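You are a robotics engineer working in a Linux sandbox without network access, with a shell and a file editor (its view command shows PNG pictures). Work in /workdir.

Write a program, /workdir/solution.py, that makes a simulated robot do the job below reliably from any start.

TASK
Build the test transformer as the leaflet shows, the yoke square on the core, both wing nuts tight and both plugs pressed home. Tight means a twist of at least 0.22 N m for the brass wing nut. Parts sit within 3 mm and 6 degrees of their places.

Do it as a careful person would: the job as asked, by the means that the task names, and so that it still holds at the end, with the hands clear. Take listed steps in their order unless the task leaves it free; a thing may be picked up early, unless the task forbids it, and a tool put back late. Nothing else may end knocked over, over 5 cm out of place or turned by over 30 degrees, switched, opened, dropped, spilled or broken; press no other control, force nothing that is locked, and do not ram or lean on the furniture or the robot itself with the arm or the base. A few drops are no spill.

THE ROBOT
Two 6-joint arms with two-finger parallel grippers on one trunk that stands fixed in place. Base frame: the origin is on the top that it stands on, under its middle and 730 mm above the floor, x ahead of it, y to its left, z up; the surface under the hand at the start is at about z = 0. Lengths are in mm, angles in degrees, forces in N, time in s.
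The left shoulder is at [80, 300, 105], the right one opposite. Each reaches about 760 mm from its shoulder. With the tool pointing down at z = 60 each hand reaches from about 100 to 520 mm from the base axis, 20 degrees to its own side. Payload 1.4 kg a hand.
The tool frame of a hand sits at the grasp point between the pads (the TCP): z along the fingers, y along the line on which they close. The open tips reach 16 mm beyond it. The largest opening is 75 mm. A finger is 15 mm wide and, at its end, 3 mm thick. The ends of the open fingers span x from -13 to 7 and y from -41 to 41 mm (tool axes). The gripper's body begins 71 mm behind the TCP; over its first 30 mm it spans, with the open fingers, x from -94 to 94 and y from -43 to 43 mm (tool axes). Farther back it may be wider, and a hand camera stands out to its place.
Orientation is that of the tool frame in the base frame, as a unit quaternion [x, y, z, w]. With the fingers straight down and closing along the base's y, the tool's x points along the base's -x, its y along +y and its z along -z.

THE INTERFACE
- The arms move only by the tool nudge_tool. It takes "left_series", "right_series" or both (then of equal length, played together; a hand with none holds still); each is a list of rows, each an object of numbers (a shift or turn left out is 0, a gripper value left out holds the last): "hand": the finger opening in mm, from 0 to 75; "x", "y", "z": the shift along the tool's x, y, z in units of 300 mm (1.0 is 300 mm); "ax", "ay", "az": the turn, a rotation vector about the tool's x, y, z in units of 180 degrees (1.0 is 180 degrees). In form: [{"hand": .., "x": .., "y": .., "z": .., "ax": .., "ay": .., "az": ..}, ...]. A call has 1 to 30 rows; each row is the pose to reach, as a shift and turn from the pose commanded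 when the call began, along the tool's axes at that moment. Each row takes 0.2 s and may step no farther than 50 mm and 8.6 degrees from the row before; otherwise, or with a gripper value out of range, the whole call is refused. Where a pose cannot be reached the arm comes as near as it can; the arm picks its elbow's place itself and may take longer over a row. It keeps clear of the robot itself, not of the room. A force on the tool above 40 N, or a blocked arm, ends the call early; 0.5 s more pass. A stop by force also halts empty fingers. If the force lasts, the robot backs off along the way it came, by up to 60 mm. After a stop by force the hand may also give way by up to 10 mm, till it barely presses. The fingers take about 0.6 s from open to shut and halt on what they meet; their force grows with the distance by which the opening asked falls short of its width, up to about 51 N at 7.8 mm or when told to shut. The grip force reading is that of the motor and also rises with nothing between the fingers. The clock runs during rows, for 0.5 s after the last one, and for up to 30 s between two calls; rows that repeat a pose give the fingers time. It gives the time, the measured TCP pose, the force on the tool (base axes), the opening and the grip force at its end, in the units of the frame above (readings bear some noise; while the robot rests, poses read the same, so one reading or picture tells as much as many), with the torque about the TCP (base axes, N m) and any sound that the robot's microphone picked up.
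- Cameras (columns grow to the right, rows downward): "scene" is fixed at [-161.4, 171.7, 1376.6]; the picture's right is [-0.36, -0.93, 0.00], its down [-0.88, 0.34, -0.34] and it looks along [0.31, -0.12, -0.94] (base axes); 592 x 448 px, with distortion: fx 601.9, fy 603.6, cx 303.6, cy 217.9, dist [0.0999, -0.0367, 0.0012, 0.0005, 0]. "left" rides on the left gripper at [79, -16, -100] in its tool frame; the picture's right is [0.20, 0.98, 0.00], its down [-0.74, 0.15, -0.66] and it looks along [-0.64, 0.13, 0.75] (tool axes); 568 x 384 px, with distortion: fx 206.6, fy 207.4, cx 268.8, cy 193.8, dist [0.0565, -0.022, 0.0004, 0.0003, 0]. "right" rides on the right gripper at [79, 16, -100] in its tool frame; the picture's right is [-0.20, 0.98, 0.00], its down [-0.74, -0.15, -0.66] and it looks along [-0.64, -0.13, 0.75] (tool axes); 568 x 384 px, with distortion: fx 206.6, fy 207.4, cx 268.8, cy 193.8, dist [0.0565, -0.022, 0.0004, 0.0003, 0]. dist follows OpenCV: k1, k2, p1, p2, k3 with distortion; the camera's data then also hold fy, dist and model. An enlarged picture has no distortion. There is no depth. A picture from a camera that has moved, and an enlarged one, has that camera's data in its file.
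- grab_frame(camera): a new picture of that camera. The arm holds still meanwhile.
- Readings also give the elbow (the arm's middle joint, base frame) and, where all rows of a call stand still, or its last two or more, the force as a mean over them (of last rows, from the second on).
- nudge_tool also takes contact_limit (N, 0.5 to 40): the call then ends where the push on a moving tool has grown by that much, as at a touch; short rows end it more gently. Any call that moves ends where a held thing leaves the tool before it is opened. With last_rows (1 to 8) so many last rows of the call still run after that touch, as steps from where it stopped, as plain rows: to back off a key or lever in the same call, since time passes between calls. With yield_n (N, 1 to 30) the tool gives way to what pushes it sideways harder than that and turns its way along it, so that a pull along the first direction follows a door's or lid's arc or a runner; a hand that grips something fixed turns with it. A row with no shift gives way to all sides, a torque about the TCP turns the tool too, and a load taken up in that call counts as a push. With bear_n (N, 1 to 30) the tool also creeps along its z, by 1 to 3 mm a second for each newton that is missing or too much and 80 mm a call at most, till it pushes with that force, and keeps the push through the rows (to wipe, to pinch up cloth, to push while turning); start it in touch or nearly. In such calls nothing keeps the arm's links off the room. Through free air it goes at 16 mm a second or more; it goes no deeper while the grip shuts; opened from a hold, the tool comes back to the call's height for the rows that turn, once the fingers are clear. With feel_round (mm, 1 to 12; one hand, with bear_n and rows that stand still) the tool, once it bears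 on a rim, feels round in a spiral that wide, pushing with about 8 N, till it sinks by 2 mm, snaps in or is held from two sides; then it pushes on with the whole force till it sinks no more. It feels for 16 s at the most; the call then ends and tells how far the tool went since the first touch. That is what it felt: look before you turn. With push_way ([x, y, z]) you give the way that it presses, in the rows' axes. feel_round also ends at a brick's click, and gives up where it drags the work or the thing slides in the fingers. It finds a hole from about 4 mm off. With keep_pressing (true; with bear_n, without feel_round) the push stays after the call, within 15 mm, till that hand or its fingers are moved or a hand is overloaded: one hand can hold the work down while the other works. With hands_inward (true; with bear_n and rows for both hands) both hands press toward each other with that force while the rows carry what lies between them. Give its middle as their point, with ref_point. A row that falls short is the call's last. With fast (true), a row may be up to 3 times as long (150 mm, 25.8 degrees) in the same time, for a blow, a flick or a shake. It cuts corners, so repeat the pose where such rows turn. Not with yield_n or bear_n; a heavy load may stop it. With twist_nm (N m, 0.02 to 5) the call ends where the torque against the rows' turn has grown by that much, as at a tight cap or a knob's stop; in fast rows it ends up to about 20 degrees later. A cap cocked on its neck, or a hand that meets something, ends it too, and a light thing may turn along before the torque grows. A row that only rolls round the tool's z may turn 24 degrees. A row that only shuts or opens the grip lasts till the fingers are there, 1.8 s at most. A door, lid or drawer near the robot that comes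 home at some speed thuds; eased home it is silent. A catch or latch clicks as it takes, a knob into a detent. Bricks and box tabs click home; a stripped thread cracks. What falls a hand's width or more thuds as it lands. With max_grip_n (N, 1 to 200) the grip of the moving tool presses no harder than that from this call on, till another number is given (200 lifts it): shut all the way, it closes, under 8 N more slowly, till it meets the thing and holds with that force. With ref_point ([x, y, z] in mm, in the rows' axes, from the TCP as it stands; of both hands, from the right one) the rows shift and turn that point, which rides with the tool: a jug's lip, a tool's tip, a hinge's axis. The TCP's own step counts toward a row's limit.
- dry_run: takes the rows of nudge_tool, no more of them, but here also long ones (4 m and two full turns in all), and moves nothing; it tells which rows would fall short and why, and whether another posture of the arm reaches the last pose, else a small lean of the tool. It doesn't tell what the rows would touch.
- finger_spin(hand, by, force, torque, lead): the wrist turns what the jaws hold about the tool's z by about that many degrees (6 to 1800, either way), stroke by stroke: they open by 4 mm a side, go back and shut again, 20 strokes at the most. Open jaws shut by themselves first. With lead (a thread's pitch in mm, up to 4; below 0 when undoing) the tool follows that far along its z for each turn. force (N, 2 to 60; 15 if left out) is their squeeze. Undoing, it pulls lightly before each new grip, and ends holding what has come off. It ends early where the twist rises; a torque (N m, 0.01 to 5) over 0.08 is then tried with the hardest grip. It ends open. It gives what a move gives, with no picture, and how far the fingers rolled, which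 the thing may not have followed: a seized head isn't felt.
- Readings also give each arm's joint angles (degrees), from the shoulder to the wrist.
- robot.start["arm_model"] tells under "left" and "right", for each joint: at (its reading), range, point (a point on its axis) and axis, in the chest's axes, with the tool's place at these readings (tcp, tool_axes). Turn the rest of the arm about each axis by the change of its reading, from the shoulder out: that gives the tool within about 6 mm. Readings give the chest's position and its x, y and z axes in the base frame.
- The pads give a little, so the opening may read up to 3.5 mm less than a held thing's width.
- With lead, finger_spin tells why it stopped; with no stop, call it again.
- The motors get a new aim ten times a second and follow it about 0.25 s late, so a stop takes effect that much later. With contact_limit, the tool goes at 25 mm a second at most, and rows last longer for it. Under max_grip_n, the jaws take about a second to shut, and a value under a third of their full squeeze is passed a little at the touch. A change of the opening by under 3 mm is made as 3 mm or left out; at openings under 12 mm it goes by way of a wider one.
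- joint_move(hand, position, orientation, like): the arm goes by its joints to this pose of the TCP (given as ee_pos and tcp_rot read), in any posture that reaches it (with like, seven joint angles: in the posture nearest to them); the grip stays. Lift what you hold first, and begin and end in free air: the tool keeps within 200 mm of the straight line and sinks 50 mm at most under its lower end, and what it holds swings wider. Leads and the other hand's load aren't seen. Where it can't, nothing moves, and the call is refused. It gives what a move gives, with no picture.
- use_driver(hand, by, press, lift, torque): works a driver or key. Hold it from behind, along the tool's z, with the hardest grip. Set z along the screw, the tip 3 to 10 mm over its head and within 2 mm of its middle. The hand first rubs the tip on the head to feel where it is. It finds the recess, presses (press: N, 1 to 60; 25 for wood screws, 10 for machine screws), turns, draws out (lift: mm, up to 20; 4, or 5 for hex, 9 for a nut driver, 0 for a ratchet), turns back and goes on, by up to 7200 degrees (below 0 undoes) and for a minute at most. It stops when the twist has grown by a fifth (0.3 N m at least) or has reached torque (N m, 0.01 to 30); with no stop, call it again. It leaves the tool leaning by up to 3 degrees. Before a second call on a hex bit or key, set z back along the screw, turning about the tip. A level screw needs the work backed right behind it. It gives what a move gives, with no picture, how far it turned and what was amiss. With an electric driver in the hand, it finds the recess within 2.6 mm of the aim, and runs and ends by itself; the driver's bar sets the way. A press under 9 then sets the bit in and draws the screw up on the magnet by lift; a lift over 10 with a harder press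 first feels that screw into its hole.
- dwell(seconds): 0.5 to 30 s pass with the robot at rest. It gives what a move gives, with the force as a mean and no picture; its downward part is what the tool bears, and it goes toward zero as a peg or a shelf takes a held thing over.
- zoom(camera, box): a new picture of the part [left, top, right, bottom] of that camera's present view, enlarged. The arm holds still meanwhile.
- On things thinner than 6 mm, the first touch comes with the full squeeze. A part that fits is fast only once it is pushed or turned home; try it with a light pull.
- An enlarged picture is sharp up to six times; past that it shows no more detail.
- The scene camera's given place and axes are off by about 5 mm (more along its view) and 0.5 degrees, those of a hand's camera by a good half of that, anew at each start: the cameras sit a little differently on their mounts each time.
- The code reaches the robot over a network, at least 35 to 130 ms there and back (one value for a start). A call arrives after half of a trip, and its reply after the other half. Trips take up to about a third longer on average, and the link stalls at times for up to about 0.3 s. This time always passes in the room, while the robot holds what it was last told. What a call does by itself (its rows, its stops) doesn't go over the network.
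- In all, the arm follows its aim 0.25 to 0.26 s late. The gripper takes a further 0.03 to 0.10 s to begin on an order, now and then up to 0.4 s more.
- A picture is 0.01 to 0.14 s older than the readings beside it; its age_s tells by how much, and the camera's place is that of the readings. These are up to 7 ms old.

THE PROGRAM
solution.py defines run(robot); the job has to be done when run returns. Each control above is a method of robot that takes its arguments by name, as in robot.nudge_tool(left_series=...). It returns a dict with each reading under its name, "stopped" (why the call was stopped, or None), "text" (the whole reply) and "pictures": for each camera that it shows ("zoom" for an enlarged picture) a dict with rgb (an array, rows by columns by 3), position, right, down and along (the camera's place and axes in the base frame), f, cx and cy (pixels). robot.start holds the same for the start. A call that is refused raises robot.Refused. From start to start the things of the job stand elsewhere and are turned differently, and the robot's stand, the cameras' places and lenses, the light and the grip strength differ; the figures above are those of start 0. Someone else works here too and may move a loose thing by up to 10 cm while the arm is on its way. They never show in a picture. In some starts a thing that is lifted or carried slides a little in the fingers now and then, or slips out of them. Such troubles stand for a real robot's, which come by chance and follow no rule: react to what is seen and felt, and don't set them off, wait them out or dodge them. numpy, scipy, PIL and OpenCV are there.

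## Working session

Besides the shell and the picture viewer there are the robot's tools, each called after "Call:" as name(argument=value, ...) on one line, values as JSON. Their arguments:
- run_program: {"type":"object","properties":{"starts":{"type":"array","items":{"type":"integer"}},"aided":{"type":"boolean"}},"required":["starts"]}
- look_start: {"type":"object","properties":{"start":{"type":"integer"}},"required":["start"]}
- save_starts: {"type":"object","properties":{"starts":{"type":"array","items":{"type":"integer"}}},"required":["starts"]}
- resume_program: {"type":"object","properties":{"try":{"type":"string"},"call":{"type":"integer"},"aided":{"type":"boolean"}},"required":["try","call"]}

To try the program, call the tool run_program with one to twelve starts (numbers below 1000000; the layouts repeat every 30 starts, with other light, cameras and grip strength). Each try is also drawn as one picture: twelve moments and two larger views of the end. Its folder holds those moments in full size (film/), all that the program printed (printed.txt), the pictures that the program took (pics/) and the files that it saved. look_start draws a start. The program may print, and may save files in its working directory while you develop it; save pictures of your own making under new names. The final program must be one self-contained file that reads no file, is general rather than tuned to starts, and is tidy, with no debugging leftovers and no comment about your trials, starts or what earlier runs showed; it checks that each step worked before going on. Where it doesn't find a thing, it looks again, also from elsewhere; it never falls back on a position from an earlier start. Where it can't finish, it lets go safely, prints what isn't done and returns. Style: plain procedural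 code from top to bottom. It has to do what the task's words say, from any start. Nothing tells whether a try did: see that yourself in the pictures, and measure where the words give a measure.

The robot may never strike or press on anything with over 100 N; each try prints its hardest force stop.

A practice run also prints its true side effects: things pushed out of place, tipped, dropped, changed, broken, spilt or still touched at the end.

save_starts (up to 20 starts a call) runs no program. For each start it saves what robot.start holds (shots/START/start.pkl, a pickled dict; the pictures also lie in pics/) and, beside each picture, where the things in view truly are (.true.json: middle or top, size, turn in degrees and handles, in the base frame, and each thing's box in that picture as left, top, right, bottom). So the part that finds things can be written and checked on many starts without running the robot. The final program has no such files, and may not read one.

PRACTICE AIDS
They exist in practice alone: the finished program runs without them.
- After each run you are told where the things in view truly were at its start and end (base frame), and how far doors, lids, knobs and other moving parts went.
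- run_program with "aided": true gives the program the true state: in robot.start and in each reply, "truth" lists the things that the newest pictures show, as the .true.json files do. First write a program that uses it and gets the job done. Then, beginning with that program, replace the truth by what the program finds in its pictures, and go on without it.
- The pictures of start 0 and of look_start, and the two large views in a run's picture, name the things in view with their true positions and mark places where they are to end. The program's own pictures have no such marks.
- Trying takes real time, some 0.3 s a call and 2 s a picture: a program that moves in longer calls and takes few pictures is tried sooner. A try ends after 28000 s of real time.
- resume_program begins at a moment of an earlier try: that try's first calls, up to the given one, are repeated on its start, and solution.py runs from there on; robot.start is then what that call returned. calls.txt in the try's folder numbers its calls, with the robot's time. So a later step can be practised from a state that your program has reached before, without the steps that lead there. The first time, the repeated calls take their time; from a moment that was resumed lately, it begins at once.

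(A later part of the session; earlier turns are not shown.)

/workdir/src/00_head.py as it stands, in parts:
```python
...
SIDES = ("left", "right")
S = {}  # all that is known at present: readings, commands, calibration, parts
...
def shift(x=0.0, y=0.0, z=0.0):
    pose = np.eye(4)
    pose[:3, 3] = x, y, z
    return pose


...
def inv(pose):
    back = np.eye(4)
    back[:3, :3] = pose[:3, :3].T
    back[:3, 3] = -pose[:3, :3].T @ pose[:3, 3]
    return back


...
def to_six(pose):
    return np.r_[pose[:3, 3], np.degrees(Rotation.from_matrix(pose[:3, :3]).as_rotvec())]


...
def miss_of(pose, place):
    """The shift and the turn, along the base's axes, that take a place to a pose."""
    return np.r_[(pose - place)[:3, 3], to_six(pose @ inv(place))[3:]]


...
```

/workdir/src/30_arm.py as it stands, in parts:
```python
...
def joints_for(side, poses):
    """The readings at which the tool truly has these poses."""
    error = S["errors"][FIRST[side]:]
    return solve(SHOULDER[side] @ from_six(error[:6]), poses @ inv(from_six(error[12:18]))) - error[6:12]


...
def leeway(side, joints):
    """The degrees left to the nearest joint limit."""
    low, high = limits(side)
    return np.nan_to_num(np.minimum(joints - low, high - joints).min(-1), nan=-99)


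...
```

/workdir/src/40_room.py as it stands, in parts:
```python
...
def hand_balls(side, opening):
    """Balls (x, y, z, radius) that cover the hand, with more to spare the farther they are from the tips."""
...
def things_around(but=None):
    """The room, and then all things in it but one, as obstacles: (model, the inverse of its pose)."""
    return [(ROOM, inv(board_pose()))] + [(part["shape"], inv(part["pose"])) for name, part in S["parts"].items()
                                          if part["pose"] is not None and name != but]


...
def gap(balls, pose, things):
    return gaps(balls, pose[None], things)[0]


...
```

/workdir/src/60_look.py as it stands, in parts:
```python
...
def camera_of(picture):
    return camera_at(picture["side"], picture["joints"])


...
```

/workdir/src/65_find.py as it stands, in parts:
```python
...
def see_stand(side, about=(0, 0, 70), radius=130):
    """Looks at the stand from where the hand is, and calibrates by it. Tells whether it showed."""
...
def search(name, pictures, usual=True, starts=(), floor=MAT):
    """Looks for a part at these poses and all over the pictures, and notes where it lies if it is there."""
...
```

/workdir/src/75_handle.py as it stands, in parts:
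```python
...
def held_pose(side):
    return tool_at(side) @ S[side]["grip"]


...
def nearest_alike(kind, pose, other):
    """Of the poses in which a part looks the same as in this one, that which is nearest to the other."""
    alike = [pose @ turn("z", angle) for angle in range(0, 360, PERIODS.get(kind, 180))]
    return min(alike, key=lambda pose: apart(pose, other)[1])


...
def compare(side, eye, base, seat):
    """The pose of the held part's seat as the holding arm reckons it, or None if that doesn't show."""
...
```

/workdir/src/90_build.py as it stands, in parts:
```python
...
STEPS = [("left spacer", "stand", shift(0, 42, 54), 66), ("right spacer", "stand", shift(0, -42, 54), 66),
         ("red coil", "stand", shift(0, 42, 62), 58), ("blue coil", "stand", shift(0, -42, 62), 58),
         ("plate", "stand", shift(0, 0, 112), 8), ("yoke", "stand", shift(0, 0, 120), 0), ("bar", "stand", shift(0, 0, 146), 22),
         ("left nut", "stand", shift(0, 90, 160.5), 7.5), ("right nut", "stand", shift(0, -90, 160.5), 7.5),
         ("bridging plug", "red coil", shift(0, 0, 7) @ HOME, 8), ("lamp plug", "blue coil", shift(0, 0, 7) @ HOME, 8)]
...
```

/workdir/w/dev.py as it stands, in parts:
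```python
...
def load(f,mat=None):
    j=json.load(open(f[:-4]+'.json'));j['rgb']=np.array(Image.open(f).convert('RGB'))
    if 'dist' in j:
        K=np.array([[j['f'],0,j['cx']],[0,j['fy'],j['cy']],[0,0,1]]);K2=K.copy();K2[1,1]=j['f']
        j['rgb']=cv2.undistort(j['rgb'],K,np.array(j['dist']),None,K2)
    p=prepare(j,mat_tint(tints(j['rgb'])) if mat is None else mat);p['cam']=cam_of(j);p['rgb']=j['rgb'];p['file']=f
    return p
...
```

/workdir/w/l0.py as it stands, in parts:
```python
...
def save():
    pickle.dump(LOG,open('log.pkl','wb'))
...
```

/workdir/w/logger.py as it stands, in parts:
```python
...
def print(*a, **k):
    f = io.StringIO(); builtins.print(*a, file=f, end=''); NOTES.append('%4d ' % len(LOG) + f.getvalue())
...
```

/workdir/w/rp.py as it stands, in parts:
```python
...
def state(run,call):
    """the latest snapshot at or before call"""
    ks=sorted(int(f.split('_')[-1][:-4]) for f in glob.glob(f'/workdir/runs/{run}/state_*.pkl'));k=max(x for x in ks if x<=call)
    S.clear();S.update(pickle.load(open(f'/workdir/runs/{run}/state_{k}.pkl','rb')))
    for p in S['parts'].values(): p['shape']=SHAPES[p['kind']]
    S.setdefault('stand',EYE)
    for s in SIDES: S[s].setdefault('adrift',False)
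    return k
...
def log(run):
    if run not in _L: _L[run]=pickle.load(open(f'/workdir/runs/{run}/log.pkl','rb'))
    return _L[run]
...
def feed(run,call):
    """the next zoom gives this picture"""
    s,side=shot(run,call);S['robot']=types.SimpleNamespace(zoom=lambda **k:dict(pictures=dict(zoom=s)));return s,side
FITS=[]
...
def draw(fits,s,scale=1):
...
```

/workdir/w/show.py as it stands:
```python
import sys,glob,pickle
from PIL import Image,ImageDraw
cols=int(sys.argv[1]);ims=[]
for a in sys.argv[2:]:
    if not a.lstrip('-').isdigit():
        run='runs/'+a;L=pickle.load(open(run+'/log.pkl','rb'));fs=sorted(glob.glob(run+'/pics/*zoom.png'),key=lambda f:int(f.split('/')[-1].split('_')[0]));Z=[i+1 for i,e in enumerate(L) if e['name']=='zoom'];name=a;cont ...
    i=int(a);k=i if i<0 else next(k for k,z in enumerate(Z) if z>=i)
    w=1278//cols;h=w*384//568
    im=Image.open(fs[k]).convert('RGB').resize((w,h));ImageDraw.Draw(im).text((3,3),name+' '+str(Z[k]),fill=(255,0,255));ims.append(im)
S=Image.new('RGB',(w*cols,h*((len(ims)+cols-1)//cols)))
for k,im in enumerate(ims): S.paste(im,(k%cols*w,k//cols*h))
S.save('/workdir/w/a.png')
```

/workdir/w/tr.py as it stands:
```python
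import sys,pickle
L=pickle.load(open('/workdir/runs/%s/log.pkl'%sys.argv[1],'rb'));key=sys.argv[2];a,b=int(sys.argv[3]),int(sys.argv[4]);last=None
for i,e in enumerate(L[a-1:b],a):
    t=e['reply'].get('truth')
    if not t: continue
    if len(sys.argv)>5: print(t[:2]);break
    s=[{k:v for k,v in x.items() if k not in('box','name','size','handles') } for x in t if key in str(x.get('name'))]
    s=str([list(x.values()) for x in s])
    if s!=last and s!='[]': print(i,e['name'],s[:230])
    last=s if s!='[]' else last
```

View /workdir/w/a.png

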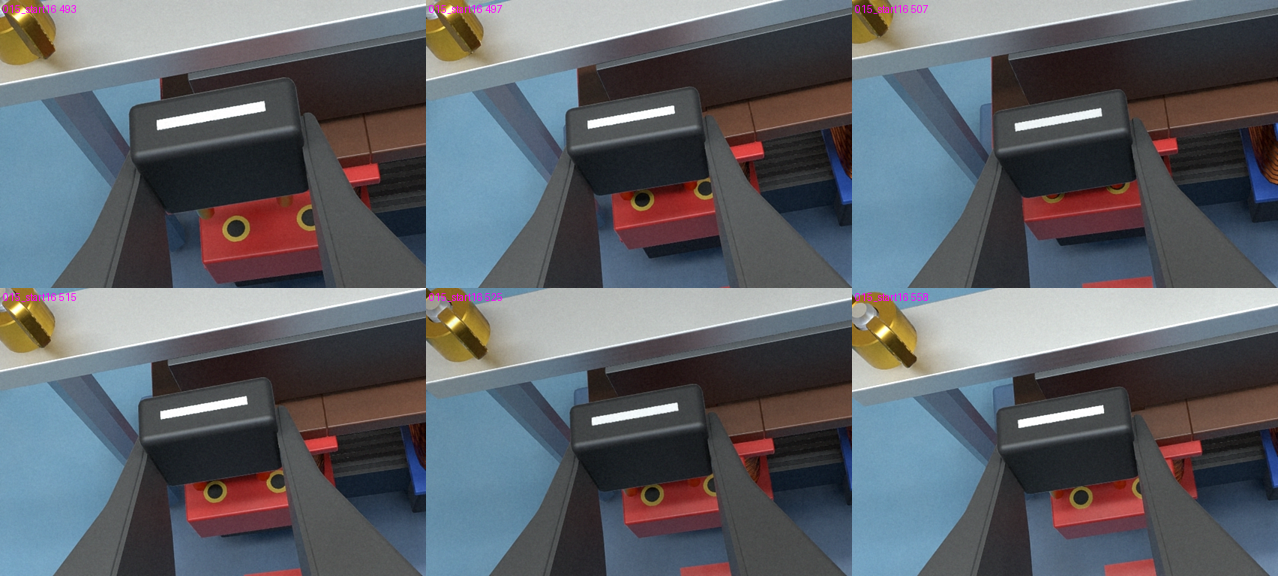

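```bash
cd /workdir/w && cat > v10.py <<'E'
from rp import *
import dev,time,sys
dev.note=lambda *a,**k:None
dev.print=lambda *a,**k:None
run,first,last=sys.argv[1],int(sys.argv[2]),int(sys.argv[3]);shown=list(map(int,sys.argv[4:]));ims=[]
state(run,first);L=log(run);side=[s for s in SIDES if S[s]['holds']][0];name=S[side]['holds']
_,base,seat,entry=[s for s in STEPS if s[0]==name][0]
seat=nearest_alike(S['parts'][name]['kind'],seat,inv(S['parts'][base]['pose'])@held_pose(side))
g0=S[side]['grip'];NM={'bridging plug':'bridging plug','lamp plug':'lamp plug','red coil':'red coil','blue coil':'blue coil','bar':'clamp bar','yoke':'iron yoke','stand':'transformer stand'}
T={}
for call in range(first+1,last+1):
    e=L[call-1]
    for t in e['reply'].get('truth',[]): T[t['name']]=t
    if e['name']!='zoom': continue
    s,eye=feed(run,call);FITS.clear()
    if call==first+1 or L[call]['name']=='zoom': see_stand(eye);continue
    place=compare(side,eye,base,seat)
    if place is None: print(call,None);continue
    c=S['parts'][name]['shape']['corners'].mean(0)
    low=camera_of(FITS[-1][2])@FITS[-1][1]['pose']
    print(call,'miss',miss_of(held_pose(side),place).round(1),'grip',to_six(shift(0,0,-8)@S[side]['grip']@inv(g0)@shift(0,0,8)).round(1),'base',miss_of(low,S['parts'][base]['pose']).round(1),T.get(NM[name],{}).get('centre'),T.get(NM[name],{}).get('tilt'))
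    if call in shown: ims.append(cv2.resize(draw(FITS,s,2),(639,432),interpolation=cv2.INTER_AREA))
while len(ims)%2: ims.append(ims[0]*0)
if ims: Image.fromarray(np.vstack([np.hstack(ims[i:i+2]) for i in range(0,len(ims),2)])).save('a.png')
E
python3 v10.py 015_start16 493 525 497 507 515 525; sed -n '87,94p' ../src/10_shapes.py;  sed -n '1,38p' ../src/10_shapes.py
```

```text
495 miss [ 0.2  4.6 20.   0.2  0.4  0.9] grip [ 0.2  0.1 -0.3 -0.1  0.3 -0.1] base [-0.1 -0.   0.3 -0.  -0.3 -0.5] [309.0, 98.0, 143.0] 0
497 miss [ 1.   2.2  9.4  1.  -1.8 -0.6] grip [ 0.5  0.9 -0.7 -0.2  0.7 -0.2] base [-1.3  1.  -0.4  0.1 -0.4 -0.4] [310.0, 96.0, 133.0] 2
499 miss [-3.7  2.7 10.   0.2  0.1  0. ] grip [ 0.8  0.9 -1.4 -0.4  0.4 -0.2] base [-0.9  0.7 -0.4  0.2 -0.4 -0.4] [306.0, 97.0, 133.0] 1
501 miss [-2.4  2.1 10.4  0.2 -0.5  0.1] grip [ 1.1  0.9 -1.8 -0.8  0.8 -0.3] base [ 0.5 -0.4 -0.4 -0.  -0.4 -0.7] [307.0, 97.0, 133.0] 1
503 miss [-0.7 -0.1  6.2 -0.3  0.1 -0.2] grip [ 1.1 -0.  -1.7 -0.5  1.4 -0.2] base [ 0.9  0.1  0.1 -0.  -0.5 -0.5] [309.0, 93.0, 129.0] 1
505 miss [-1.1 -1.   6.4 -0.8 -0.4 -0.4] grip [ 1.5  0.9 -2.4 -0.9  1.4 -0.3] base [ 1.5 -0.1  0.2 -0.  -0.5 -0. ] [309.0, 93.0, 128.0] 0
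507 miss [-1.3 -1.1  7.  -1.1 -0.2  0.2] grip [ 1.8  0.9 -2.9 -1.3  1.6 -0.5] base [ 1.6 -0.3  0.3 -0.  -0.5  0.3] [309.0, 93.0, 128.0] 1
509 miss [-1.3 -1.6  7.3 -0.3 -0.4 -0. ] grip [ 2.   0.9 -3.2 -1.3  1.9 -0.4] base [ 1.4 -0.4  0.3 -0.  -0.4  0.6] [309.0, 92.0, 129.0] 1
511 miss [-1.2  0.1  8.  -0.7 -0.6  0.1] grip [ 2.2 -0.7 -3.4 -1.5  2.7 -0.9] base [ 1.3 -0.1  0.2 -0.  -0.4  0.7] [310.0, 92.0, 129.0] 1
513 miss [-0.1 -0.8 11.  -0.1 -0.6 -0.3] grip [ 2.2  0.9 -3.4 -1.8  2.3 -0.8] base [ 1.1 -0.6  0.  -0.1 -0.4  0.8] [311.0, 93.0, 132.0] 1
515 miss [ 0.8  1.3 12.8 -0.1 -0.7 -0.6] grip [ 2.7  0.9 -4.3 -2.1  2.9 -1.1] base [ 0.7 -0.3 -0.2 -0.  -0.3  0.7] [312.0, 96.0, 133.0] 2
517 miss [ 0.6  0.3 13.5 -0.4 -1.2 -0.9] grip [ 3.2  0.9 -4.9 -2.4  3.8 -1.4] base [ 0.8 -0.1 -0.2 -0.1 -0.3  0.8] [312.0, 95.0, 133.0] 2
519 miss [ 0.5  1.1 14.3 -0.5 -0.9 -0.2] grip [ 3.6  0.9 -5.5 -2.5  4.5 -1.5] base [ 0.3  0.2 -0.6  0.1 -0.2  0.6] [312.0, 96.0, 133.0] 3
521 miss [-0.4  1.4 15.   0.1  0.2 -0.3] grip [ 3.9  0.9 -6.  -2.5  4.8 -1.5] base [ 0.7 -0.2 -0.6  0.1 -0.2  0.4] [311.0, 97.0, 133.0] 5
523 miss [-0.1  1.9 15.7 -0.2  0.  -0. ] grip [ 4.2  0.9 -6.5 -2.6  5.3 -1.6] base [ 0.6 -0.2 -0.7  0.2 -0.2  0.2] [312.0, 98.0, 133.0] 5
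525 miss [ 0.5  1.7 15.9 -0.4 -0.  -0.3] grip [ 4.4  0.9 -6.8 -2.6  5.5 -1.6] base [ 1.   0.  -0.5  0.1 -0.2  0.2] [313.0, 98.0, 133.0] 5


def plug_model(paint, height, extras=()):
    pins = [("brass", rod(0, y, [(1.88, 0), (1.88, -14), (1.1, -15)])) for y in (-9.5, 9.5)]
    return model([(paint, block((-6.5, 6.5), (-16, 16), (0, height), 2)), *pins, *extras], spacing=0.8)


BULB = rod(0, 0, [(5.9 * np.cos(a), 28.45 + 5.9 * np.sin(a)) for a in np.radians(range(-50, 76, 25))])
# ---------------------------------------------------------------- solid models

def block(x, y, z, rounded=0.0):
    """The corner points of a box with these ranges."""
    corners = np.array([(a, b, c) for a in x for b in y for c in z], float)
    if not rounded:
        return corners
    out = np.sign(corners - corners.mean(0))
    ways = unit(np.array([(a, b, 3 - a - b) for a in range(4) for b in range(4 - a)], float))
    return (corners[:, None] + rounded * out[:, None] * (ways - 1)).reshape(-1, 3)


def rod(x, y, rings, facets=16):
    """The points of an upright round body with rings of (radius, z)."""
    a = np.arange(facets) * 2 * np.pi / facets
    return np.vstack([np.c_[x + r * np.cos(a), y + r * np.sin(a), np.full(facets, z)] for r, z in rings])


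def faces_of(points):
    planes = ConvexHull(points).equations
    return planes[np.unique(planes.round(4), axis=0, return_index=True)[1]]


def edges_of(points, spacing):
    """Samples of a convex body's edges: point, direction, both faces' normals, length, sharpness."""
    hull, rows = ConvexHull(points), []
    for i, corners in enumerate(hull.simplices):
        for k, j in enumerate(hull.neighbors[i]):
            n1, n2 = hull.equations[i, :3], hull.equations[j, :3]
            if j > i and n1 @ n2 < 0.9999:
                a, b = points[corners[k - 1]], points[corners[k - 2]]
                count = int(np.ceil(norm(b - a) / spacing))
                along = a + (b - a) * ((np.arange(count) + 0.5) / count)[:, None]
                rest = np.r_[unit(b - a), n1, n2, norm(b - a) / count, n1 @ n2 < 0.6]
                rows.append(np.c_[along, np.tile(rest, (count, 1))])
    return np.vstack(rows)
```

View /workdir/w/a.png

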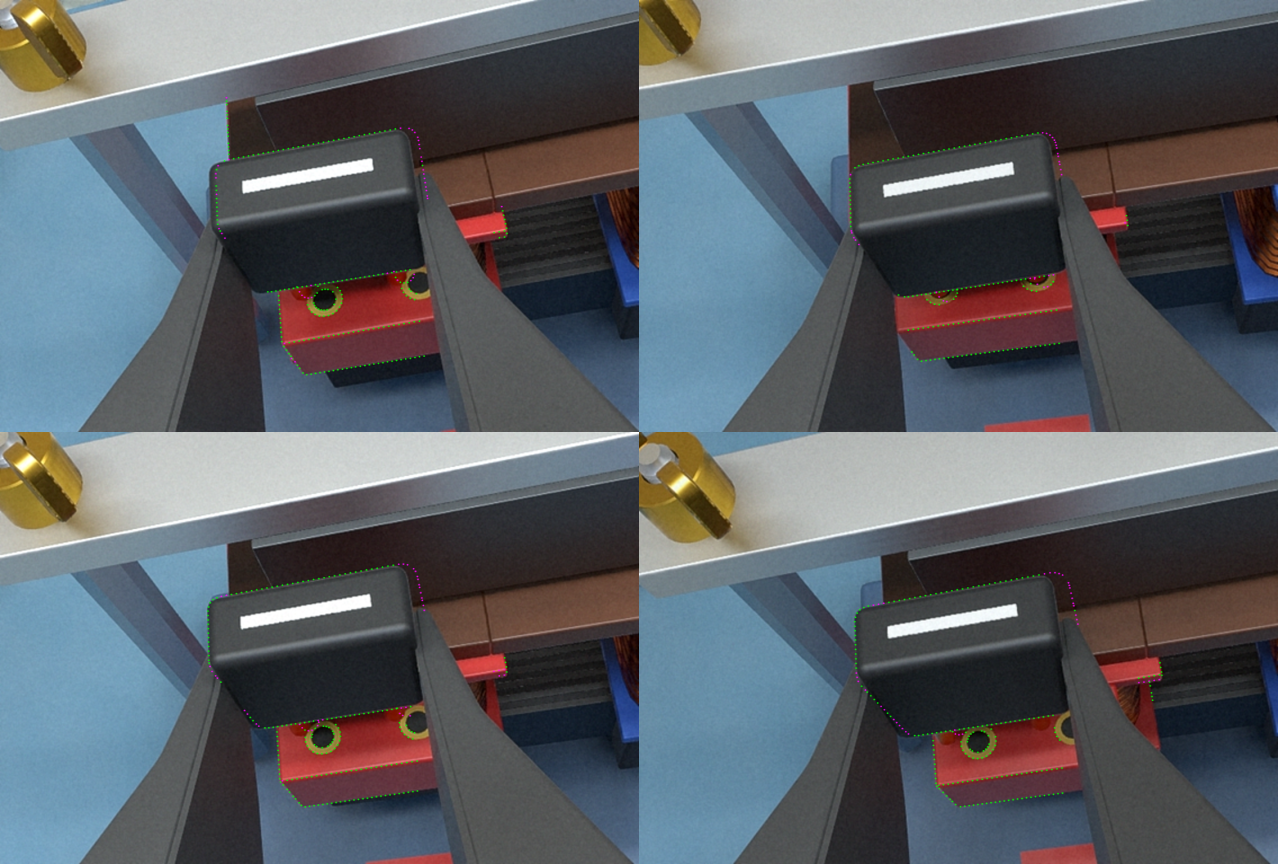

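```bash
cd /workdir && cat > w/pd.py <<'E'
import sys,pickle,re,glob
pat,key=sys.argv[1],sys.argv[2]
for d in sorted(glob.glob('/workdir/runs/%s_start*'%pat),key=lambda d:int(d.split('start')[1])):
    L=pickle.load(open(d+'/log.pkl','rb'));cur=None;out=[]
    def truth(c,name):
        for e in L[c-1::-1]:
            for t in e['reply'].get('truth',[]):
                if t['name']==name: return t
    for l in open(d+'/notes.txt'):
        m=re.search(r'PLAN (.*?) (left|right) (True|False) tilt (\d+) > (\d+) width (\d+)',l)
        if m:
            cur=m.group(1)
            if key in cur and m.group(3)=='True': out.append('\n  %s %s t%s w%s:'%(cur[:4],m.group(2)[0],m.group(5),m.group(6)))
        if cur and key in cur:
            c=int(l.split()[0]) if l.split() and l.split()[0].isdigit() else 0
            m=re.search(r'dab (\d+) miss \[(.*)\] height (\S+)',l)
            if m and int(m.group(1)):
                v=[float(x) for x in m.group(2).split()];t=truth(c,{'bar':'clamp bar'}.get(cur,cur))
                out.append('%.1f/%s(%d)'%((v[0]**2+v[1]**2)**.5,m.group(3),t['foot_top_z'][0]-{'bar':146}.get(cur,104) if t else -99))
            m=re.search(r'pushed in (\d+) \[(.*?)\]',l)
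            if m: out.append('P%s:%.1f'%(m.group(1),float(m.group(2).split()[2])))
            m=re.search(r'proud (\S+)',l)
            if m: out.append('proud %.1f'%float(m.group(1)))
            if 'HEARD' in l: out.append('*')
    print(d.split('/')[-1],' '.join(out)[:520])
E
python3 w/pd.py 015 plug
```

```text
015_start1 
015_start3 
  brid l t40 w32: 4.9/7.9(8) 0.6/3.5(4) P4:2.8 P8:-2.1 * proud -0.3 
  lamp r t45 w32: 
  lamp r t45 w32: 5.6/7.8(8) 4.5/7.3(8) 0.2/3.8(4) P4:3.5 P8:2.0 P12:-4.3 proud 5.2 * proud 0.3
015_start4 
  brid r t55 w32: 1.3/8.0(7) 3.7/8.0(7) 1.4/4.5(4) P4:4.0 P8:2.4 P12:-0.2 proud 0.9 * proud -0.9 
  lamp l t60 w32: 1.3/8.3(7) 1.0/6.5(6) 0.7/7.1(7) 0.8/7.8(7) 1.9/4.8(4) 0.4/4.3(4) P4:4.0 P8:2.0 P12:-3.4 proud 4.5 * proud 0.4
015_start7 
  brid r t30 w13: 
  brid l t70 w32: 2.7/5.0(4) 0.6/3.1(3) P4:2.6 P8:-1.6 * proud -1.0 
  lamp r t45 w32: 1.4/7.4(7) 1.1/7.4(7) 0.2/4.5(4) P4:4.0 P8:1.6 P12:-2.3 proud 4.8 * proud 1.0
015_start10 
015_start11 
  brid r t50 w32: 1.9/5.0(4) 2.0/4.1(3) P4:3.9 P8:0.6 P12:-3.1 * proud -0.4 
  lamp r t70 w32: 0.4/4.1(3) P4:3.6 P8:-0.9 proud 5.5 * proud 0.5
015_start12 
  brid l t70 w32: 1.4/8.5(7) 1.3/6.6(5) 2.8/4.6(4) 0.5/4.4(4) P4:4.3 P8:0.7 P12:-4.7 proud 3.9 * proud -2.7 
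  lamp l t65 w32: 0.5/7.9(7) 1.0/6.2(6) 1.0/7.0(7) 0.2/7.1(7) P4:3.8 P8:1.2 P12:-5.2 proud 4.7 * proud 0.0
015_start13 
  brid r t40 w32: 1.1/4.4(4) P4:3.9 P8:1.0 P12:-4.3 proud 2.0 * proud -0.4 
  lamp r t45 w32: 0.6/4.0(4) P4:2.6 P8:-2.0 * proud -0.0
015_start15 
  brid l t55 w32: 6.4/9.4(8) 1.3/4.9(5) 0.9/5.5(6) 1.0/5.2(6) 0.9/5.3(6) 0.5/5.7(6) P4:2.9 P8:0.7 P12:-3.9 proud 4.9 * proud -0.4 
  lamp l t45 w32:
015_start16 
  brid r t65 w32: 3.2/9.5(8) 4.0/9.9(8) 2.7/10.4(8) 1.6/6.2(4) 2.2/6.5(4) 2.1/7.2(4) 2.3/7.3(4) 1.8/7.6(4) 1.5/10.7(7) 2.0/12.5(8) 1.1/13.0(8) 1.6/14.0(7) 1.7/14.9(7) 2.1/15.5(7) 1.9/15.8(7) 2.7/16.8(7) 3.2/16.6(7) 2.9/16.6(7) 2.5/16.7(7) 2.4/17.2(7) 3.7/17.8(7) 3.5/17.7(7) 2.9/17.9(7) 3.1/17.8(7) 2.7/18.1(7) 3.0/17.9(7) 2.5/18.6(7) 2.1/18.7(7) 2.6/18.8(7) 2.6/18.7(7)
015_start18 
  brid r t45 w32: 0.7/6.9(6) 5.5/8.3(8) 1.3/4.3(4) P4:3.8 P8:2.8 P12:-1.4 proud 4.5 * proud -0.2 
  lamp r t50 w32: 0.8/6.8(6) 0.8/7.3(7) 0.3/4.1(3) P4:4.1 P8:1.4 P12:-2.2 * proud 1.5 proud 0.3 proud 1.2 proud 0.8
015_start22 
```

```bash
cd /workdir && python3 w/pd.py 015 bar | cut -c1-700; grep -v 'moved in\| pair ' runs/015_start15/notes.txt | sed -n '/DONE yoke/,/DONE left nut/p' | grep -v ' dab ' | cut -c1-140 | head -75
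```

```text
015_start1 
015_start3 
  bar l t30 w22: 1.7/10.9(11)
015_start4 
  bar l t30 w22: 1.4/11.7(10)
015_start7 
  bar l t25 w22: 0.6/11.9(10)
015_start10 
015_start11 
  bar l t30 w22: 0.2/9.4(8)
015_start12 
  bar l t35 w22: 0.8/9.3(9)
015_start13 
  bar l t25 w22: 2.0/20.8(22) 2.9/19.4(16) 5.7/20.7(22) 3.0/12.4(11) 5.5/20.9(22) 3.4/19.3(18) 5.5/20.7(22) 2.8/19.9(19) 3.4/20.6(22) 3.0/20.0(19) 4.7/10.0(11) 4.1/20.8(22) 1.8/20.5(22) 2.4/20.5(21) 3.7/18.9(15) 1.9/21.0(22) 4.2/18.9(17) 7.2/20.5(22) 3.7/13.4(12) 5.1/21.1(22) 2.9/19.3(18) 5.4/20.7(22) 3.7/19.4(18) 3.7/20.6(22) 2.9/19.5(17) 3.6/20.6(21) 3.7/19.3(18) 4.6/18.5(17) 7.0/20.9(22) 3.3/20.7(22) 
  bar l t25 w22: 1.8/11.3(10)
015_start15 
  bar l t25 w22: 
  bar l t20 w22: 
  bar l t45 w22: 
  bar l t25 w22: 3.0/21.5(22) 3.2/11.2(11) 1.8/22.2(22) 1.4/8.7(9)
015_start16 
  bar l t25 w22: 1.6/21.8(17) 2.4/0.4(9)
015_start18 
  bar l t25 w22: 1.1/10.6(9)
015_start22 
 290  679.6 DONE yoke
 290 SNAP plan bar t 679.6
 290    sits? bar [ 109.27  268.53 -124.02    0.33    0.71   -0.04]
 290  679.6 PLAN bar left True tilt 25 > 25 width 22 to [298.85  49.88 146.  ]
 293  690.6 see bar met 1.00 like 0.86 seen 0.38 n 211
 295  692.4 see bar met 0.87 like 0.85 seen 0.42 n 215
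 296    at part [-0.1   0.8   3.63 -0.28 -0.02  0.38] -3.2
 297    closed bar 21.2 of 22
 299  696.8 held bar met 0.80 like 0.81 seen 0.52 n 184
 302  704.5 held bar met 0.91 like 0.77 seen 0.49 n 183
 302 SNAP over bar t 704.5
 302  704.5 WENT WRONG place bar
 304  706.0 held bar met 0.92 like 0.72 seen 0.49 n 180
 306  713.1 held bar met 0.84 like 0.83 seen 0.51 n 184
 307    borne 1.8 [-0.69  2.4   1.76  0.57  0.29  0.01]
 312  723.9 FOLLOW STAND 0.8099173553719008 [-0.06  0.18  0.    0.    0.    0.08]
 312 SNAP plan bar t 723.9
 312    sits? bar [ 110.09  272.83 -124.21    0.16    0.78    0.07]
 312  723.9 PLAN bar left True tilt 20 > 20 width 22 to [298.85  49.88 146.  ]
 314  732.6 see bar met 1.00 like 0.83 seen 0.46 n 216
 316  734.2 see bar met 0.80 like 0.87 seen 0.53 n 225
 317    at part [ 2.17 -0.82  1.25  0.39  0.41  0.  ] -1.9
 318    closed bar 21.2 of 22
 320  738.8 held bar met 0.87 like 0.80 seen 0.56 n 181
 322  742.8 held bar met 0.83 like 0.80 seen 0.56 n 183
 322 SNAP over bar t 742.8
 322  742.8 WENT WRONG place bar
 324  744.1 held bar met 0.82 like 0.82 seen 0.58 n 184
 326  747.7 held bar met 0.79 like 0.79 seen 0.55 n 181
 327    borne 1.8 [-0.23  3.6   3.02  0.32  0.22  0.26]
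 332  757.7 FOLLOW STAND 0.8742331288343558 [0.05 0.42 0.   0.   0.   0.1 ]
 332 SNAP plan bar t 757.7
 332    sits? bar [ 109.72  272.34 -124.04    0.07    0.16    0.3 ]
 332  757.7 PLAN bar left False tilt 0 > 0 width 22 to [334.27 329.83  10.  ]
 334  767.2 see bar met 0.95 like 0.88 seen 0.72 n 215
 336  769.0 see bar met 0.93 like 0.77 seen 0.66 n 225
 337    at part [-2.52 -1.44  1.09  0.01 -0.2  -0.19] -1.1
 338    closed bar 21.2 of 22
 340  773.5 held bar met 0.99 like 0.81 seen 0.58 n 155
 342  779.5 held bar met 0.97 like 0.73 seen 0.56 n 154
 343    borne 1.8 [1.05 2.16 3.49 0.35 0.14 0.11]
 346 SNAP plan bar t 785.7
 346    sits? bar [  35.01  280.08 -136.      0.      0.      0.11]
 346  785.7 PLAN bar left True tilt 45 > 45 width 22 to [299.26  49.74 146.  ]
 348  793.1 see bar met 0.89 like 0.74 seen 0.20 n 161
 350  794.8 see bar met 0.74 like 0.73 seen 0.84 n 239
 351    at part [ 0.01 -0.38  2.34 -0.1  -0.21 -0.07] -1.7
 352    closed bar 20.9 of 22
 354  799.7 held bar met 0.70 like 0.70 seen 0.98 n 224
 357  809.1 held bar met 0.67 like 0.27 seen 0.98 n 224
 357  809.1 held bar met 0.67 like 0.27 seen 0.98 n 225
 357  809.1 WENT WRONG place bar
 359  811.4 held bar met 0.71 like 0.41 seen 0.98 n 217
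 362  820.5 held bar met 0.67 like 0.70 seen 0.98 n 224
 363    borne 1.8 [ 1.54  0.48  2.31  0.03 -0.26  0.07]
 368  831.9 FOLLOW STAND 0.7956403269754768 [-0.99 -1.01  0.    0.    0.   -0.15]
 368 SNAP plan bar t 831.9
 368    sits? bar [  34.81  281.57 -135.71    0.2     0.33   -0.29]
 368  831.9 PLAN bar left True tilt 25 > 25 width 22 to [299.26  49.74 146.  ]
 370  840.1 see bar met 0.94 like 0.79 seen 0.44 n 227
 372  842.1 see bar met 0.77 like 0.82 seen 0.45 n 225
 373    at part [ 3.43  1.81 -2.4  -0.08  0.29 -0.25] 0.7
 374    closed bar 21.0 of 22
 376  846.9 held bar met 0.69 like 0.82 seen 0.45 n 171
 378  851.4 held bar met 0.82 like 0.78 seen 0.51 n 184
 378 SNAP over bar t 851.4
 380  855.4 stand met 0.85 like 0.32 seen 0.13 n 256
 390    borne 2.3 [-0.04  0.23 -1.15  0.27  0.23  0.  ]
 394    sits? bar [-0.14  0.32 -0.63  0.09 -0.61  0.32]
 394  873.3 DONE bar
 394 SNAP plan left nut t 873.3
 394    sits? left nut [  78.5  -388.53 -143.42   45.94  -77.27   20.57]
 394  873.3 PLAN left nut right False tilt 3 > 61 width 11 to [ 233.73 -160.22   15.74]
 397  883.0 search left nut met 0.76 like 0.80 seen 1.00 n 120
 397    elsewhere (np.float64(13.761578391504042), np.float64(38.838896790113516))
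```

```bash
cd /workdir && grep -v 'moved in' runs/015_start13/notes.txt | sed -n '/DONE yoke/,/DONE bar/p' | cut -c1-140 | sed -n '2,48p'; python3 w/tr.py 015_start13 'clamp bar' 205 236 | cut -c1-100
```

```text
 192 SNAP plan bar t 328.0
 192    sits? bar [ 105.22  275.45 -124.01    0.61    0.65    0.22]
 192  328.0 PLAN bar left True tilt 24 > 25 width 22 to [293.38   0.13 146.  ]
 195  335.9 see bar met 1.00 like 0.79 seen 0.50 n 219
 197  337.9 see bar met 0.79 like 0.90 seen 0.56 n 225
 198    at part [-0.02 -0.27  0.25 -0.33  0.16 -0.05] -0.2
 199    closed bar 21.0 of 22
 201  342.7 held bar met 0.75 like 0.54 seen 0.56 n 189
 203  346.9 held bar met 0.97 like 0.70 seen 0.56 n 190
 203 SNAP over bar t 346.9
 205  350.7 stand met 0.90 like 0.43 seen 0.12 n 229
 206  350.7 pair bar met 0.82 like 0.32 seen 0.85 n 205
 206  350.7 pair stand met 0.91 like 0.39 seen 0.12 n 229
 206    dab 0 miss [ 1.92  3.52 35.21  0.33 -2.21  0.43] height 35.9 entry 22
 208  354.1 pair bar met 0.93 like 0.51 seen 0.84 n 209
 208  354.1 pair stand met 0.91 like 0.41 seen 0.13 n 211
 208    dab 1 miss [ 0.71 -1.82 21.42  0.36  0.71  0.47] height 20.8 entry 22
 210  356.7 pair bar met 0.93 like 0.48 seen 0.81 n 204
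 210  356.7 pair stand met 0.89 like 0.39 seen 0.12 n 207
 210    dab 2 miss [-1.45 -2.56 19.89 -1.43 -0.72 -0.2 ] height 19.4 entry 22
 212  359.3 pair bar met 0.94 like 0.51 seen 0.81 n 208
 212  359.3 pair stand met 0.91 like 0.41 seen 0.11 n 215
 212    dab 3 miss [ 2.96  4.87 21.28  0.44 -0.96 -0.22] height 20.7 entry 22
 214  362.0 pair bar met 0.88 like 0.44 seen 0.80 n 205
 214  362.0 pair stand met 0.89 like 0.39 seen 0.12 n 209
 214    dab 4 miss [ 2.45  1.65 11.5  -0.58  0.37  0.4 ] height 12.4 entry 22
 216  364.9 pair bar met 0.89 like 0.41 seen 0.80 n 208
 216  364.9 pair stand met 0.86 like 0.41 seen 0.11 n 210
 216    dab 5 miss [-4.36 -3.4  21.53  0.32 -0.15 -0.61] height 20.9 entry 22
 218  367.6 pair bar met 0.93 like 0.52 seen 0.83 n 206
 218  367.6 pair stand met 0.86 like 0.39 seen 0.11 n 213
 218    dab 6 miss [-1.54 -3.07 21.13 -0.6   0.1   0.19] height 19.3 entry 22
 220  370.3 pair bar met 0.94 like 0.48 seen 0.83 n 209
 220  370.3 pair stand met 0.86 like 0.39 seen 0.12 n 217
 220    dab 7 miss [ 4.12  3.59 21.17  0.51 -1.17  0.24] height 20.7 entry 22
 222  373.2 pair bar met 0.90 like 0.52 seen 0.82 n 204
 222  373.2 pair stand met 0.90 like 0.40 seen 0.12 n 211
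 222    dab 8 miss [-1.18 -2.54 21.05 -0.63  0.49 -0.31] height 19.9 entry 22
 224  375.9 pair bar met 0.94 like 0.50 seen 0.82 n 212
 224  375.9 pair stand met 0.88 like 0.39 seen 0.12 n 214
 224    dab 9 miss [ 2.2   2.6  21.22  0.51 -0.62 -0.  ] height 20.6 entry 22
 226  378.3 pair bar met 0.86 like 0.51 seen 0.82 n 205
 226  378.3 pair stand met 0.90 like 0.42 seen 0.12 n 209
 226    dab 10 miss [-1.9  -2.38 21.27 -0.46  0.84 -0.14] height 20.0 entry 22
 228  381.0 pair bar met 0.92 like 0.35 seen 0.79 n 203
 228  381.0 pair stand met 0.90 like 0.36 seen 0.11 n 209
 228    dab 11 miss [3.12 3.56 9.   0.67 0.58 0.44] height 10.0 entry 22
205 zoom [[[296.0, 3.0, 185.0], -90.0, 1, [180.0, 190.0]]]
207 nudge_tool [[[295.0, -2.0, 172.0], -90.0, 2, [168.0, 176.0]]]
209 nudge_tool [[[294.0, 0.0, 169.0], -91.0, 2, [162.0, 176.0]]]
211 nudge_tool [[[297.0, 4.0, 172.0], -91.0, 0, [168.0, 176.0]]]
213 nudge_tool [[[295.0, -1.0, 163.0], -91.0, 2, [157.0, 169.0]]]
215 nudge_tool [[[290.0, -4.0, 172.0], -91.0, 1, [168.0, 176.0]]]
217 nudge_tool [[[294.0, -1.0, 170.0], -91.0, 1, [164.0, 176.0]]]
219 nudge_tool [[[298.0, 3.0, 172.0], -91.0, 0, [168.0, 176.0]]]
221 nudge_tool [[[294.0, -1.0, 171.0], -91.0, 2, [165.0, 177.0]]]
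223 nudge_tool [[[296.0, 2.0, 172.0], -91.0, 0, [168.0, 176.0]]]
225 nudge_tool [[[293.0, -1.0, 171.0], -91.0, 2, [165.0, 177.0]]]
227 nudge_tool [[[295.0, 1.0, 161.0], -91.0, 1, [157.0, 166.0]]]
229 nudge_tool [[[290.0, -3.0, 172.0], -91.0, 0, [168.0, 176.0]]]
231 nudge_tool [[[292.0, 0.0, 172.0], -91.0, 0, [168.0, 176.0]]]
233 nudge_tool [[[296.0, -1.0, 172.0], -91.0, 1, [167.0, 176.0]]]
235 nudge_tool [[[294.0, -1.0, 169.0], -91.0, 2, [161.0, 177.0]]]
```

```bash
cd /workdir/w && cat > p3.py <<'E'
from rp import *
run,call=sys.argv[1],int(sys.argv[2]);state(run,call)
side=[s for s in SIDES if S[s]['holds']][0];name=S[side]['holds'];arm=S[side]
_,base,seat,entry=[s for s in STEPS if s[0]==name][0]
goal=nearest_alike(S['parts'][name]['kind'],S['parts'][base]['pose']@seat,held_pose(side))
tools=goal@inv(arm['grip']);names=['room']+[n for n,p in S['parts'].items() if p['pose'] is not None and n!=name];things=things_around(name)
print('slip',to_six(inv(arm['taken at'])@inv(arm['grip'])),'taken',to_six(arm['taken at']))
print([(n,round(gap(hand_balls(side,arm['held width']),tools,[t]),1)) for n,t in zip(names,things) if gap(hand_balls(side,arm['held width']),tools,[t])<6],[leeway(side,joints_for(side,shift(0,0,r)@tools)) for r in(0,entry+12)])
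E
python3 p3.py 015_start15 302;python3 p3.py 015_start15 322;python3 p3.py 015_start15 378; cd ..; python3 w/show.py 3 015_start15 357 015_start13 213 217 219 221 225
```

```text
slip [-0.53 -0.02  5.11 -0.47  0.04  0.34] taken [  -0.     -2.78   19.05 -113.44  113.44   25.15]
[('yoke', np.float64(-2.1))] [np.float64(20.236946676520574), np.float64(12.07075011505016)]
slip [ 3.13 -0.08  2.41 -0.18  0.7  -0.16] taken [  0.     1.29  18.3  116.4  116.4  -20.53]
[('yoke', np.float64(-2.0))] [np.float64(14.765739899899643), np.float64(6.383935499550816)]
slip [-0.91 -0.16  0.91 -0.32 -0.22  0.01] taken [  -0.     -2.78   19.05 -113.44  113.44   25.15]
[('yoke', np.float64(1.5))] [np.float64(19.340889565142973), np.float64(11.130219913528862)]
```

View /workdir/w/a.png

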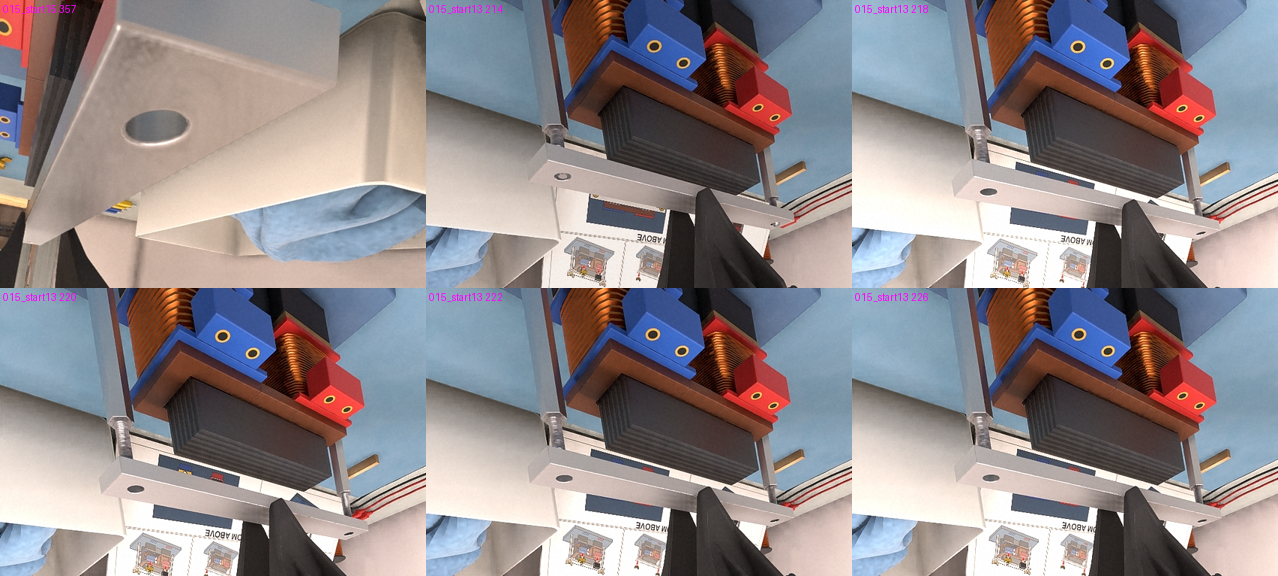

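```bash
cd /workdir && for d in 3 4 7 11 12 13 15 16 18; do echo -n "$d: "; grep -h 'at part\|PLAN' runs/015_start$d/notes.txt | python3 -c "
import sys,re
for l in sys.stdin:
    m=re.search(r'PLAN (.*?) (left|right) ',l)
    if m: n=m.group(1).split()[-1][:2]+m.group(2)[0].upper();continue
    v=[float(x) for x in re.search(r'\[(.*)\]',l).group(1).split()];z=float(l.split()[-1]);h=max(sum(x*x for x in v[:3])-z*z,0)**.5
    print('%s %.1f/%.1f'%(n,h,z),end='; ')
print()"; done; for d in 4 18; do grep -v 'moved in\| pair \|twist\|nut at\|on stud\| dab \|SNAP\| held ' runs/015_start$d/notes.txt | grep -A1 -B3 'PUSH\|WRONG' | cut -c1-125 | head -42; done
```

```text
3: spL 1.5/0.5; spR 0.2/0.4; coL 0.4/-0.5; coR 1.3/-0.2; plL 0.5/-0.4; yoL 0.2/-0.6; baL 0.8/-0.6; nuR 0.6/0.8; nuR 0.8/-0.4; nuR 1.8/1.8; plR 0.7/0.4; plL 3.1/0.5; plR 1.5/1.9; 
4: spL 0.4/-0.2; spR 0.9/0.5; coL 0.6/0.3; coR 0.8/-0.0; coR 1.6/-0.5; coR 0.9/-0.0; plL 1.1/-0.4; yoL 0.1/-0.0; baL 0.7/0.5; nuR 0.5/0.7; nuR 0.2/0.8; nuR 0.5/-0.9; nuR 0.7/0.9; nuL 1.1/-0.4; nuR 1.0/0.1; plR 1.3/0.9; plR 0.6/0.7; plR 0.9/-0.1; plL 1.2/-0.4; 
7: spL 0.8/0.3; spR 1.1/0.3; coL 0.4/0.2; coL 0.6/-0.1; coL 0.4/-0.5; coR 1.0/-0.9; plL 1.3/-0.7; yoL 0.4/0.6; baL 1.9/1.5; nuR 0.5/0.3; nuL 0.6/0.0; nuR 1.6/0.0; nuR 1.9/1.8; plR 0.6/0.5; plL 1.6/-0.6; plR 1.1/0.2; 
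11: spL 1.0/0.1; spR 0.7/-0.3; coL 0.7/0.4; coL 1.6/0.1; coR 0.4/0.4; coR 1.4/0.6; plL 1.0/-0.5; yoL 0.4/-0.4; baL 1.0/1.3; nuR 0.8/-1.2; nuR 0.6/0.1; nuR 0.7/-0.2; nuR 0.6/-0.9; nuR 1.8/0.6; plR 0.9/0.4; plR 0.5/-0.4; plR 0.2/0.6; 
12: spL 0.6/0.6; spR 0.9/0.1; coL 0.8/-0.4; coR 1.8/-1.2; plL 1.0/0.2; yoL 0.5/-0.4; baL 0.9/0.5; nuR 0.6/0.1; nuR 1.1/0.5; nuR 1.9/0.4; plR 0.4/0.9; plL 1.9/0.7; plR 0.5/0.7; plL 0.5/-0.4; 
13: spL 0.5/0.6; spR 0.7/-0.6; coR 1.1/1.9; coR 0.5/-0.3; coL 0.7/0.9; plL 0.8/-0.2; yoL 0.2/0.1; baL 0.3/-0.2; baL 0.7/0.0; nuR 0.3/-0.6; nuR 0.4/0.6; nuL 1.7/0.4; nuR 1.6/-0.2; plR 1.3/0.2; plR 0.5/-0.3; plR 0.7/0.2; plR 0.4/-0.5; plR 0.7/-0.2; 
15: spL 0.7/-0.2; spR 0.6/0.2; coL 1.3/0.1; coL 0.6/-0.2; coR 1.0/0.8; coR 0.4/0.9; coL 4.1/-4.7; coR 0.2/-0.1; coR 0.6/0.2; plL 3.1/-1.5; yoL 2.7/-2.4; baL 1.9/-3.2; baL 1.8/-1.9; baL 2.9/-1.1; baL 1.7/-1.7; baL 4.5/0.7; nuR 2.8/-0.0; nuR 1.1/1.3; nuR 0.5/0.8; nuL 2.6/2.9; nuR 2.0/2.5; nuR 0.8/1.6; plR 0.5/0.4; plL 4.3/3.0; plR 0.5/0.6; plL 2.8/2.4; 
16: spL 0.4/-0.5; spR 1.2/-0.2; coL 0.0/1.3; coL 0.7/1.0; coR 1.1/1.0; coR 0.5/-0.1; coR 0.2/0.3; plL 0.4/-0.6; yoL 0.3/1.3; baL 1.1/1.2; nuR 1.2/6.1; nuR 0.8/2.1; nuL 0.9/-0.3; nuR 3.1/-4.1; nuL 0.8/0.3; nuR 1.4/-0.6; plR 1.8/1.1; plR 2.6/2.3; 
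18: spL 1.2/0.4; spR 0.5/-0.2; coL 1.2/0.3; coL 0.8/-0.1; coR 0.2/-0.2; coR 0.7/0.3; plL 0.2/-0.4; yoL 0.8/-0.2; baL 0.2/-0.1; nuR 0.9/0.1; nuR 0.9/0.2; nuR 1.0/-0.3; nuR 1.6/-0.0; plR 0.8/0.6; plR 0.7/0.5; plR 1.1/0.1; 
  64    sits? right spacer [ -55.32 -245.2   -43.82   -0.1     0.07   -7.14]
  64  115.5 PLAN right spacer right True tilt 15 > 15 width 48 to [352.06 -43.72  54.  ]
  67  126.1 see right spacer met 0.08 like 0.11 seen 1.00 n 351
  67  126.1 WENT WRONG pick right spacer
  69  129.1 search right spacer met 0.87 like 0.81 seen 1.00 n 138
--
 317  601.6 PLAN right nut right True tilt 20 > 20 width 34 to [351.93 -90.41 160.5 ]
 319  607.1 search right nut met 0.71 like 0.89 seen 1.00 n 147
 319    elsewhere (np.float64(29.881167588456265), np.float64(125.17744709370221))
 319  607.1 WENT WRONG pick right nut
 319    sits? right nut [ -97.08 -108.74 -139.35  -51.32 -114.37  -26.5 ]
--
 323  618.3 see right nut met 0.79 like 0.92 seen 0.69 n 138
 324    at part [-0.72 -0.66 -0.63 -0.47  0.01  0.14] 0.9
 325    closed right nut 10.2 of 11
 327  623.1 WENT WRONG place right nut
 331    borne 1.0 [0.55 0.49 2.35 0.02 0.2  0.09]
--
 482  901.8 DONE bridging plug
 482    sits? lamp plug [ 128.03  -43.47 -102.64   21.26   88.57  -23.77]
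 485  909.7 search lamp plug met 0.85 like 0.92 seen 1.00 n 130
 486  917.6 PUSH lamp plug [-19.93 -74.38   0.  ]
 493  931.8 search lamp plug met 0.81 like 0.86 seen 1.00 n 69
 493    sits? lamp plug [ 115.03  -99.4  -103.02   20.89   88.21  -21.43]
 495  937.9 search lamp plug met 0.85 like 0.91 seen 1.00 n 162
 496  942.3 PUSH lamp plug [ -8.28 -30.91   0.  ]
 503  954.7 search lamp plug met 0.69 like 0.92 seen 1.00 n 71
 503    sits? lamp plug [ 111.97 -112.63 -103.47   20.83   87.58  -19.97]
 505  958.9 search lamp plug met 0.68 like 0.91 seen 1.00 n 126
 507  969.6 PUSH lamp plug [-22.63 -22.63   0.  ]
 514  979.8 search lamp plug met 0.73 like 0.91 seen 1.00 n 78
 514    sits? lamp plug [ 100.13 -119.87 -102.87   22.27   87.84  -20.93]
 516  984.3 search lamp plug met 0.92 like 0.93 seen 1.00 n 161
 517  988.9 PUSH lamp plug [-22.63 -22.63   0.  ]
 524  999.5 search lamp plug met 0.78 like 0.91 seen 1.00 n 100
 524    sits? lamp plug [  91.17 -126.33 -102.26   24.18   89.02  -24.19]
 526 1004.0 search lamp plug met 0.89 like 0.90 seen 1.00 n 133
 527 1008.5 PUSH lamp plug [-22.63 -22.63   0.  ]
 534 1019.2 search lamp plug met 0.77 like 0.91 seen 1.00 n 81
 294  580.5 DONE left nut
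 294    sits? right nut [ -89.62 -142.35 -143.53  -14.53   90.02  -17.91]
 297  588.4 search right nut met 0.74 like 0.85 seen 1.00 n 116
 298  595.8 PUSH right nut [32.  0.  0.]
 305  605.6 search right nut met 0.78 like 0.84 seen 1.00 n 65
 305    sits? right nut [ -81.76 -137.63 -143.09   -6.61   92.48  -25.32]
 307  611.0 search right nut met 0.85 like 0.89 seen 1.00 n 124
 308  615.7 PUSH right nut [30.91  8.28  0.  ]
 315  625.8 search right nut met 0.74 like 0.83 seen 1.00 n 70
 315    sits? right nut [ -74.69 -136.26 -143.37   -3.16   93.15  -28.07]
 317  631.0 search right nut met 0.83 like 0.90 seen 1.00 n 125
 318  635.4 PUSH right nut [30.91  8.28  0.  ]
 325  645.4 search right nut met 0.73 like 0.84 seen 1.00 n 71
 325    sits? right nut [ -68.59 -135.14 -143.19   -2.56   93.69  -28.7 ]
 327  650.8 search right nut met 0.83 like 0.87 seen 1.00 n 126
 329  660.9 PUSH right nut [27.71 16.    0.  ]
 336  670.9 search right nut met 0.96 like 0.76 seen 1.00 n 50
 336    sits? right nut [ -54.89 -133.52 -143.36    0.02   93.39  -30.8 ]
 338  676.1 search right nut met 0.76 like 0.88 seen 1.00 n 121
 339  680.3 PUSH right nut [22.63 22.63  0.  ]
 346  690.9 search right nut met 0.96 like 0.79 seen 1.00 n 47
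 346    sits? right nut [ -48.21 -126.61 -143.29   -7.58   93.23  -24.78]
 348  696.5 search right nut met 0.76 like 0.87 seen 1.00 n 127
 350  708.1 PUSH right nut [22.63 22.63  0.  ]
 357  718.1 search right nut met 0.83 like 0.78 seen 1.00 n 47
 357    sits? right nut [ -35.38 -119.28 -143.27   -5.11   91.83  -27.12]
 359  722.8 search right nut met 0.79 like 0.90 seen 1.00 n 121
 361  734.0 PUSH right nut [27.71 16.    0.  ]
 368  744.0 search right nut met 0.96 like 0.79 seen 1.00 n 45
 368    sits? right nut [ -29.27 -117.42 -143.35   -0.91   92.83  -30.  ]
 370  749.1 search right nut met 0.84 like 0.87 seen 1.00 n 140
 372  759.3 PUSH right nut [27.71 16.    0.  ]
 379  770.4 search right nut met 0.84 like 0.80 seen 1.00 n 45
--
 452  933.5 DONE right nut
 452    sits? bridging plug [  89.71 -332.19 -102.16  -67.76   68.93   69.63]
 454  937.8 search bridging plug met 0.87 like 0.85 seen 1.00 n 120
 455  942.5 PUSH bridging plug [19.93 74.38  0.  ]
 462  955.9 search bridging plug met 0.83 like 0.80 seen 1.00 n 48
```

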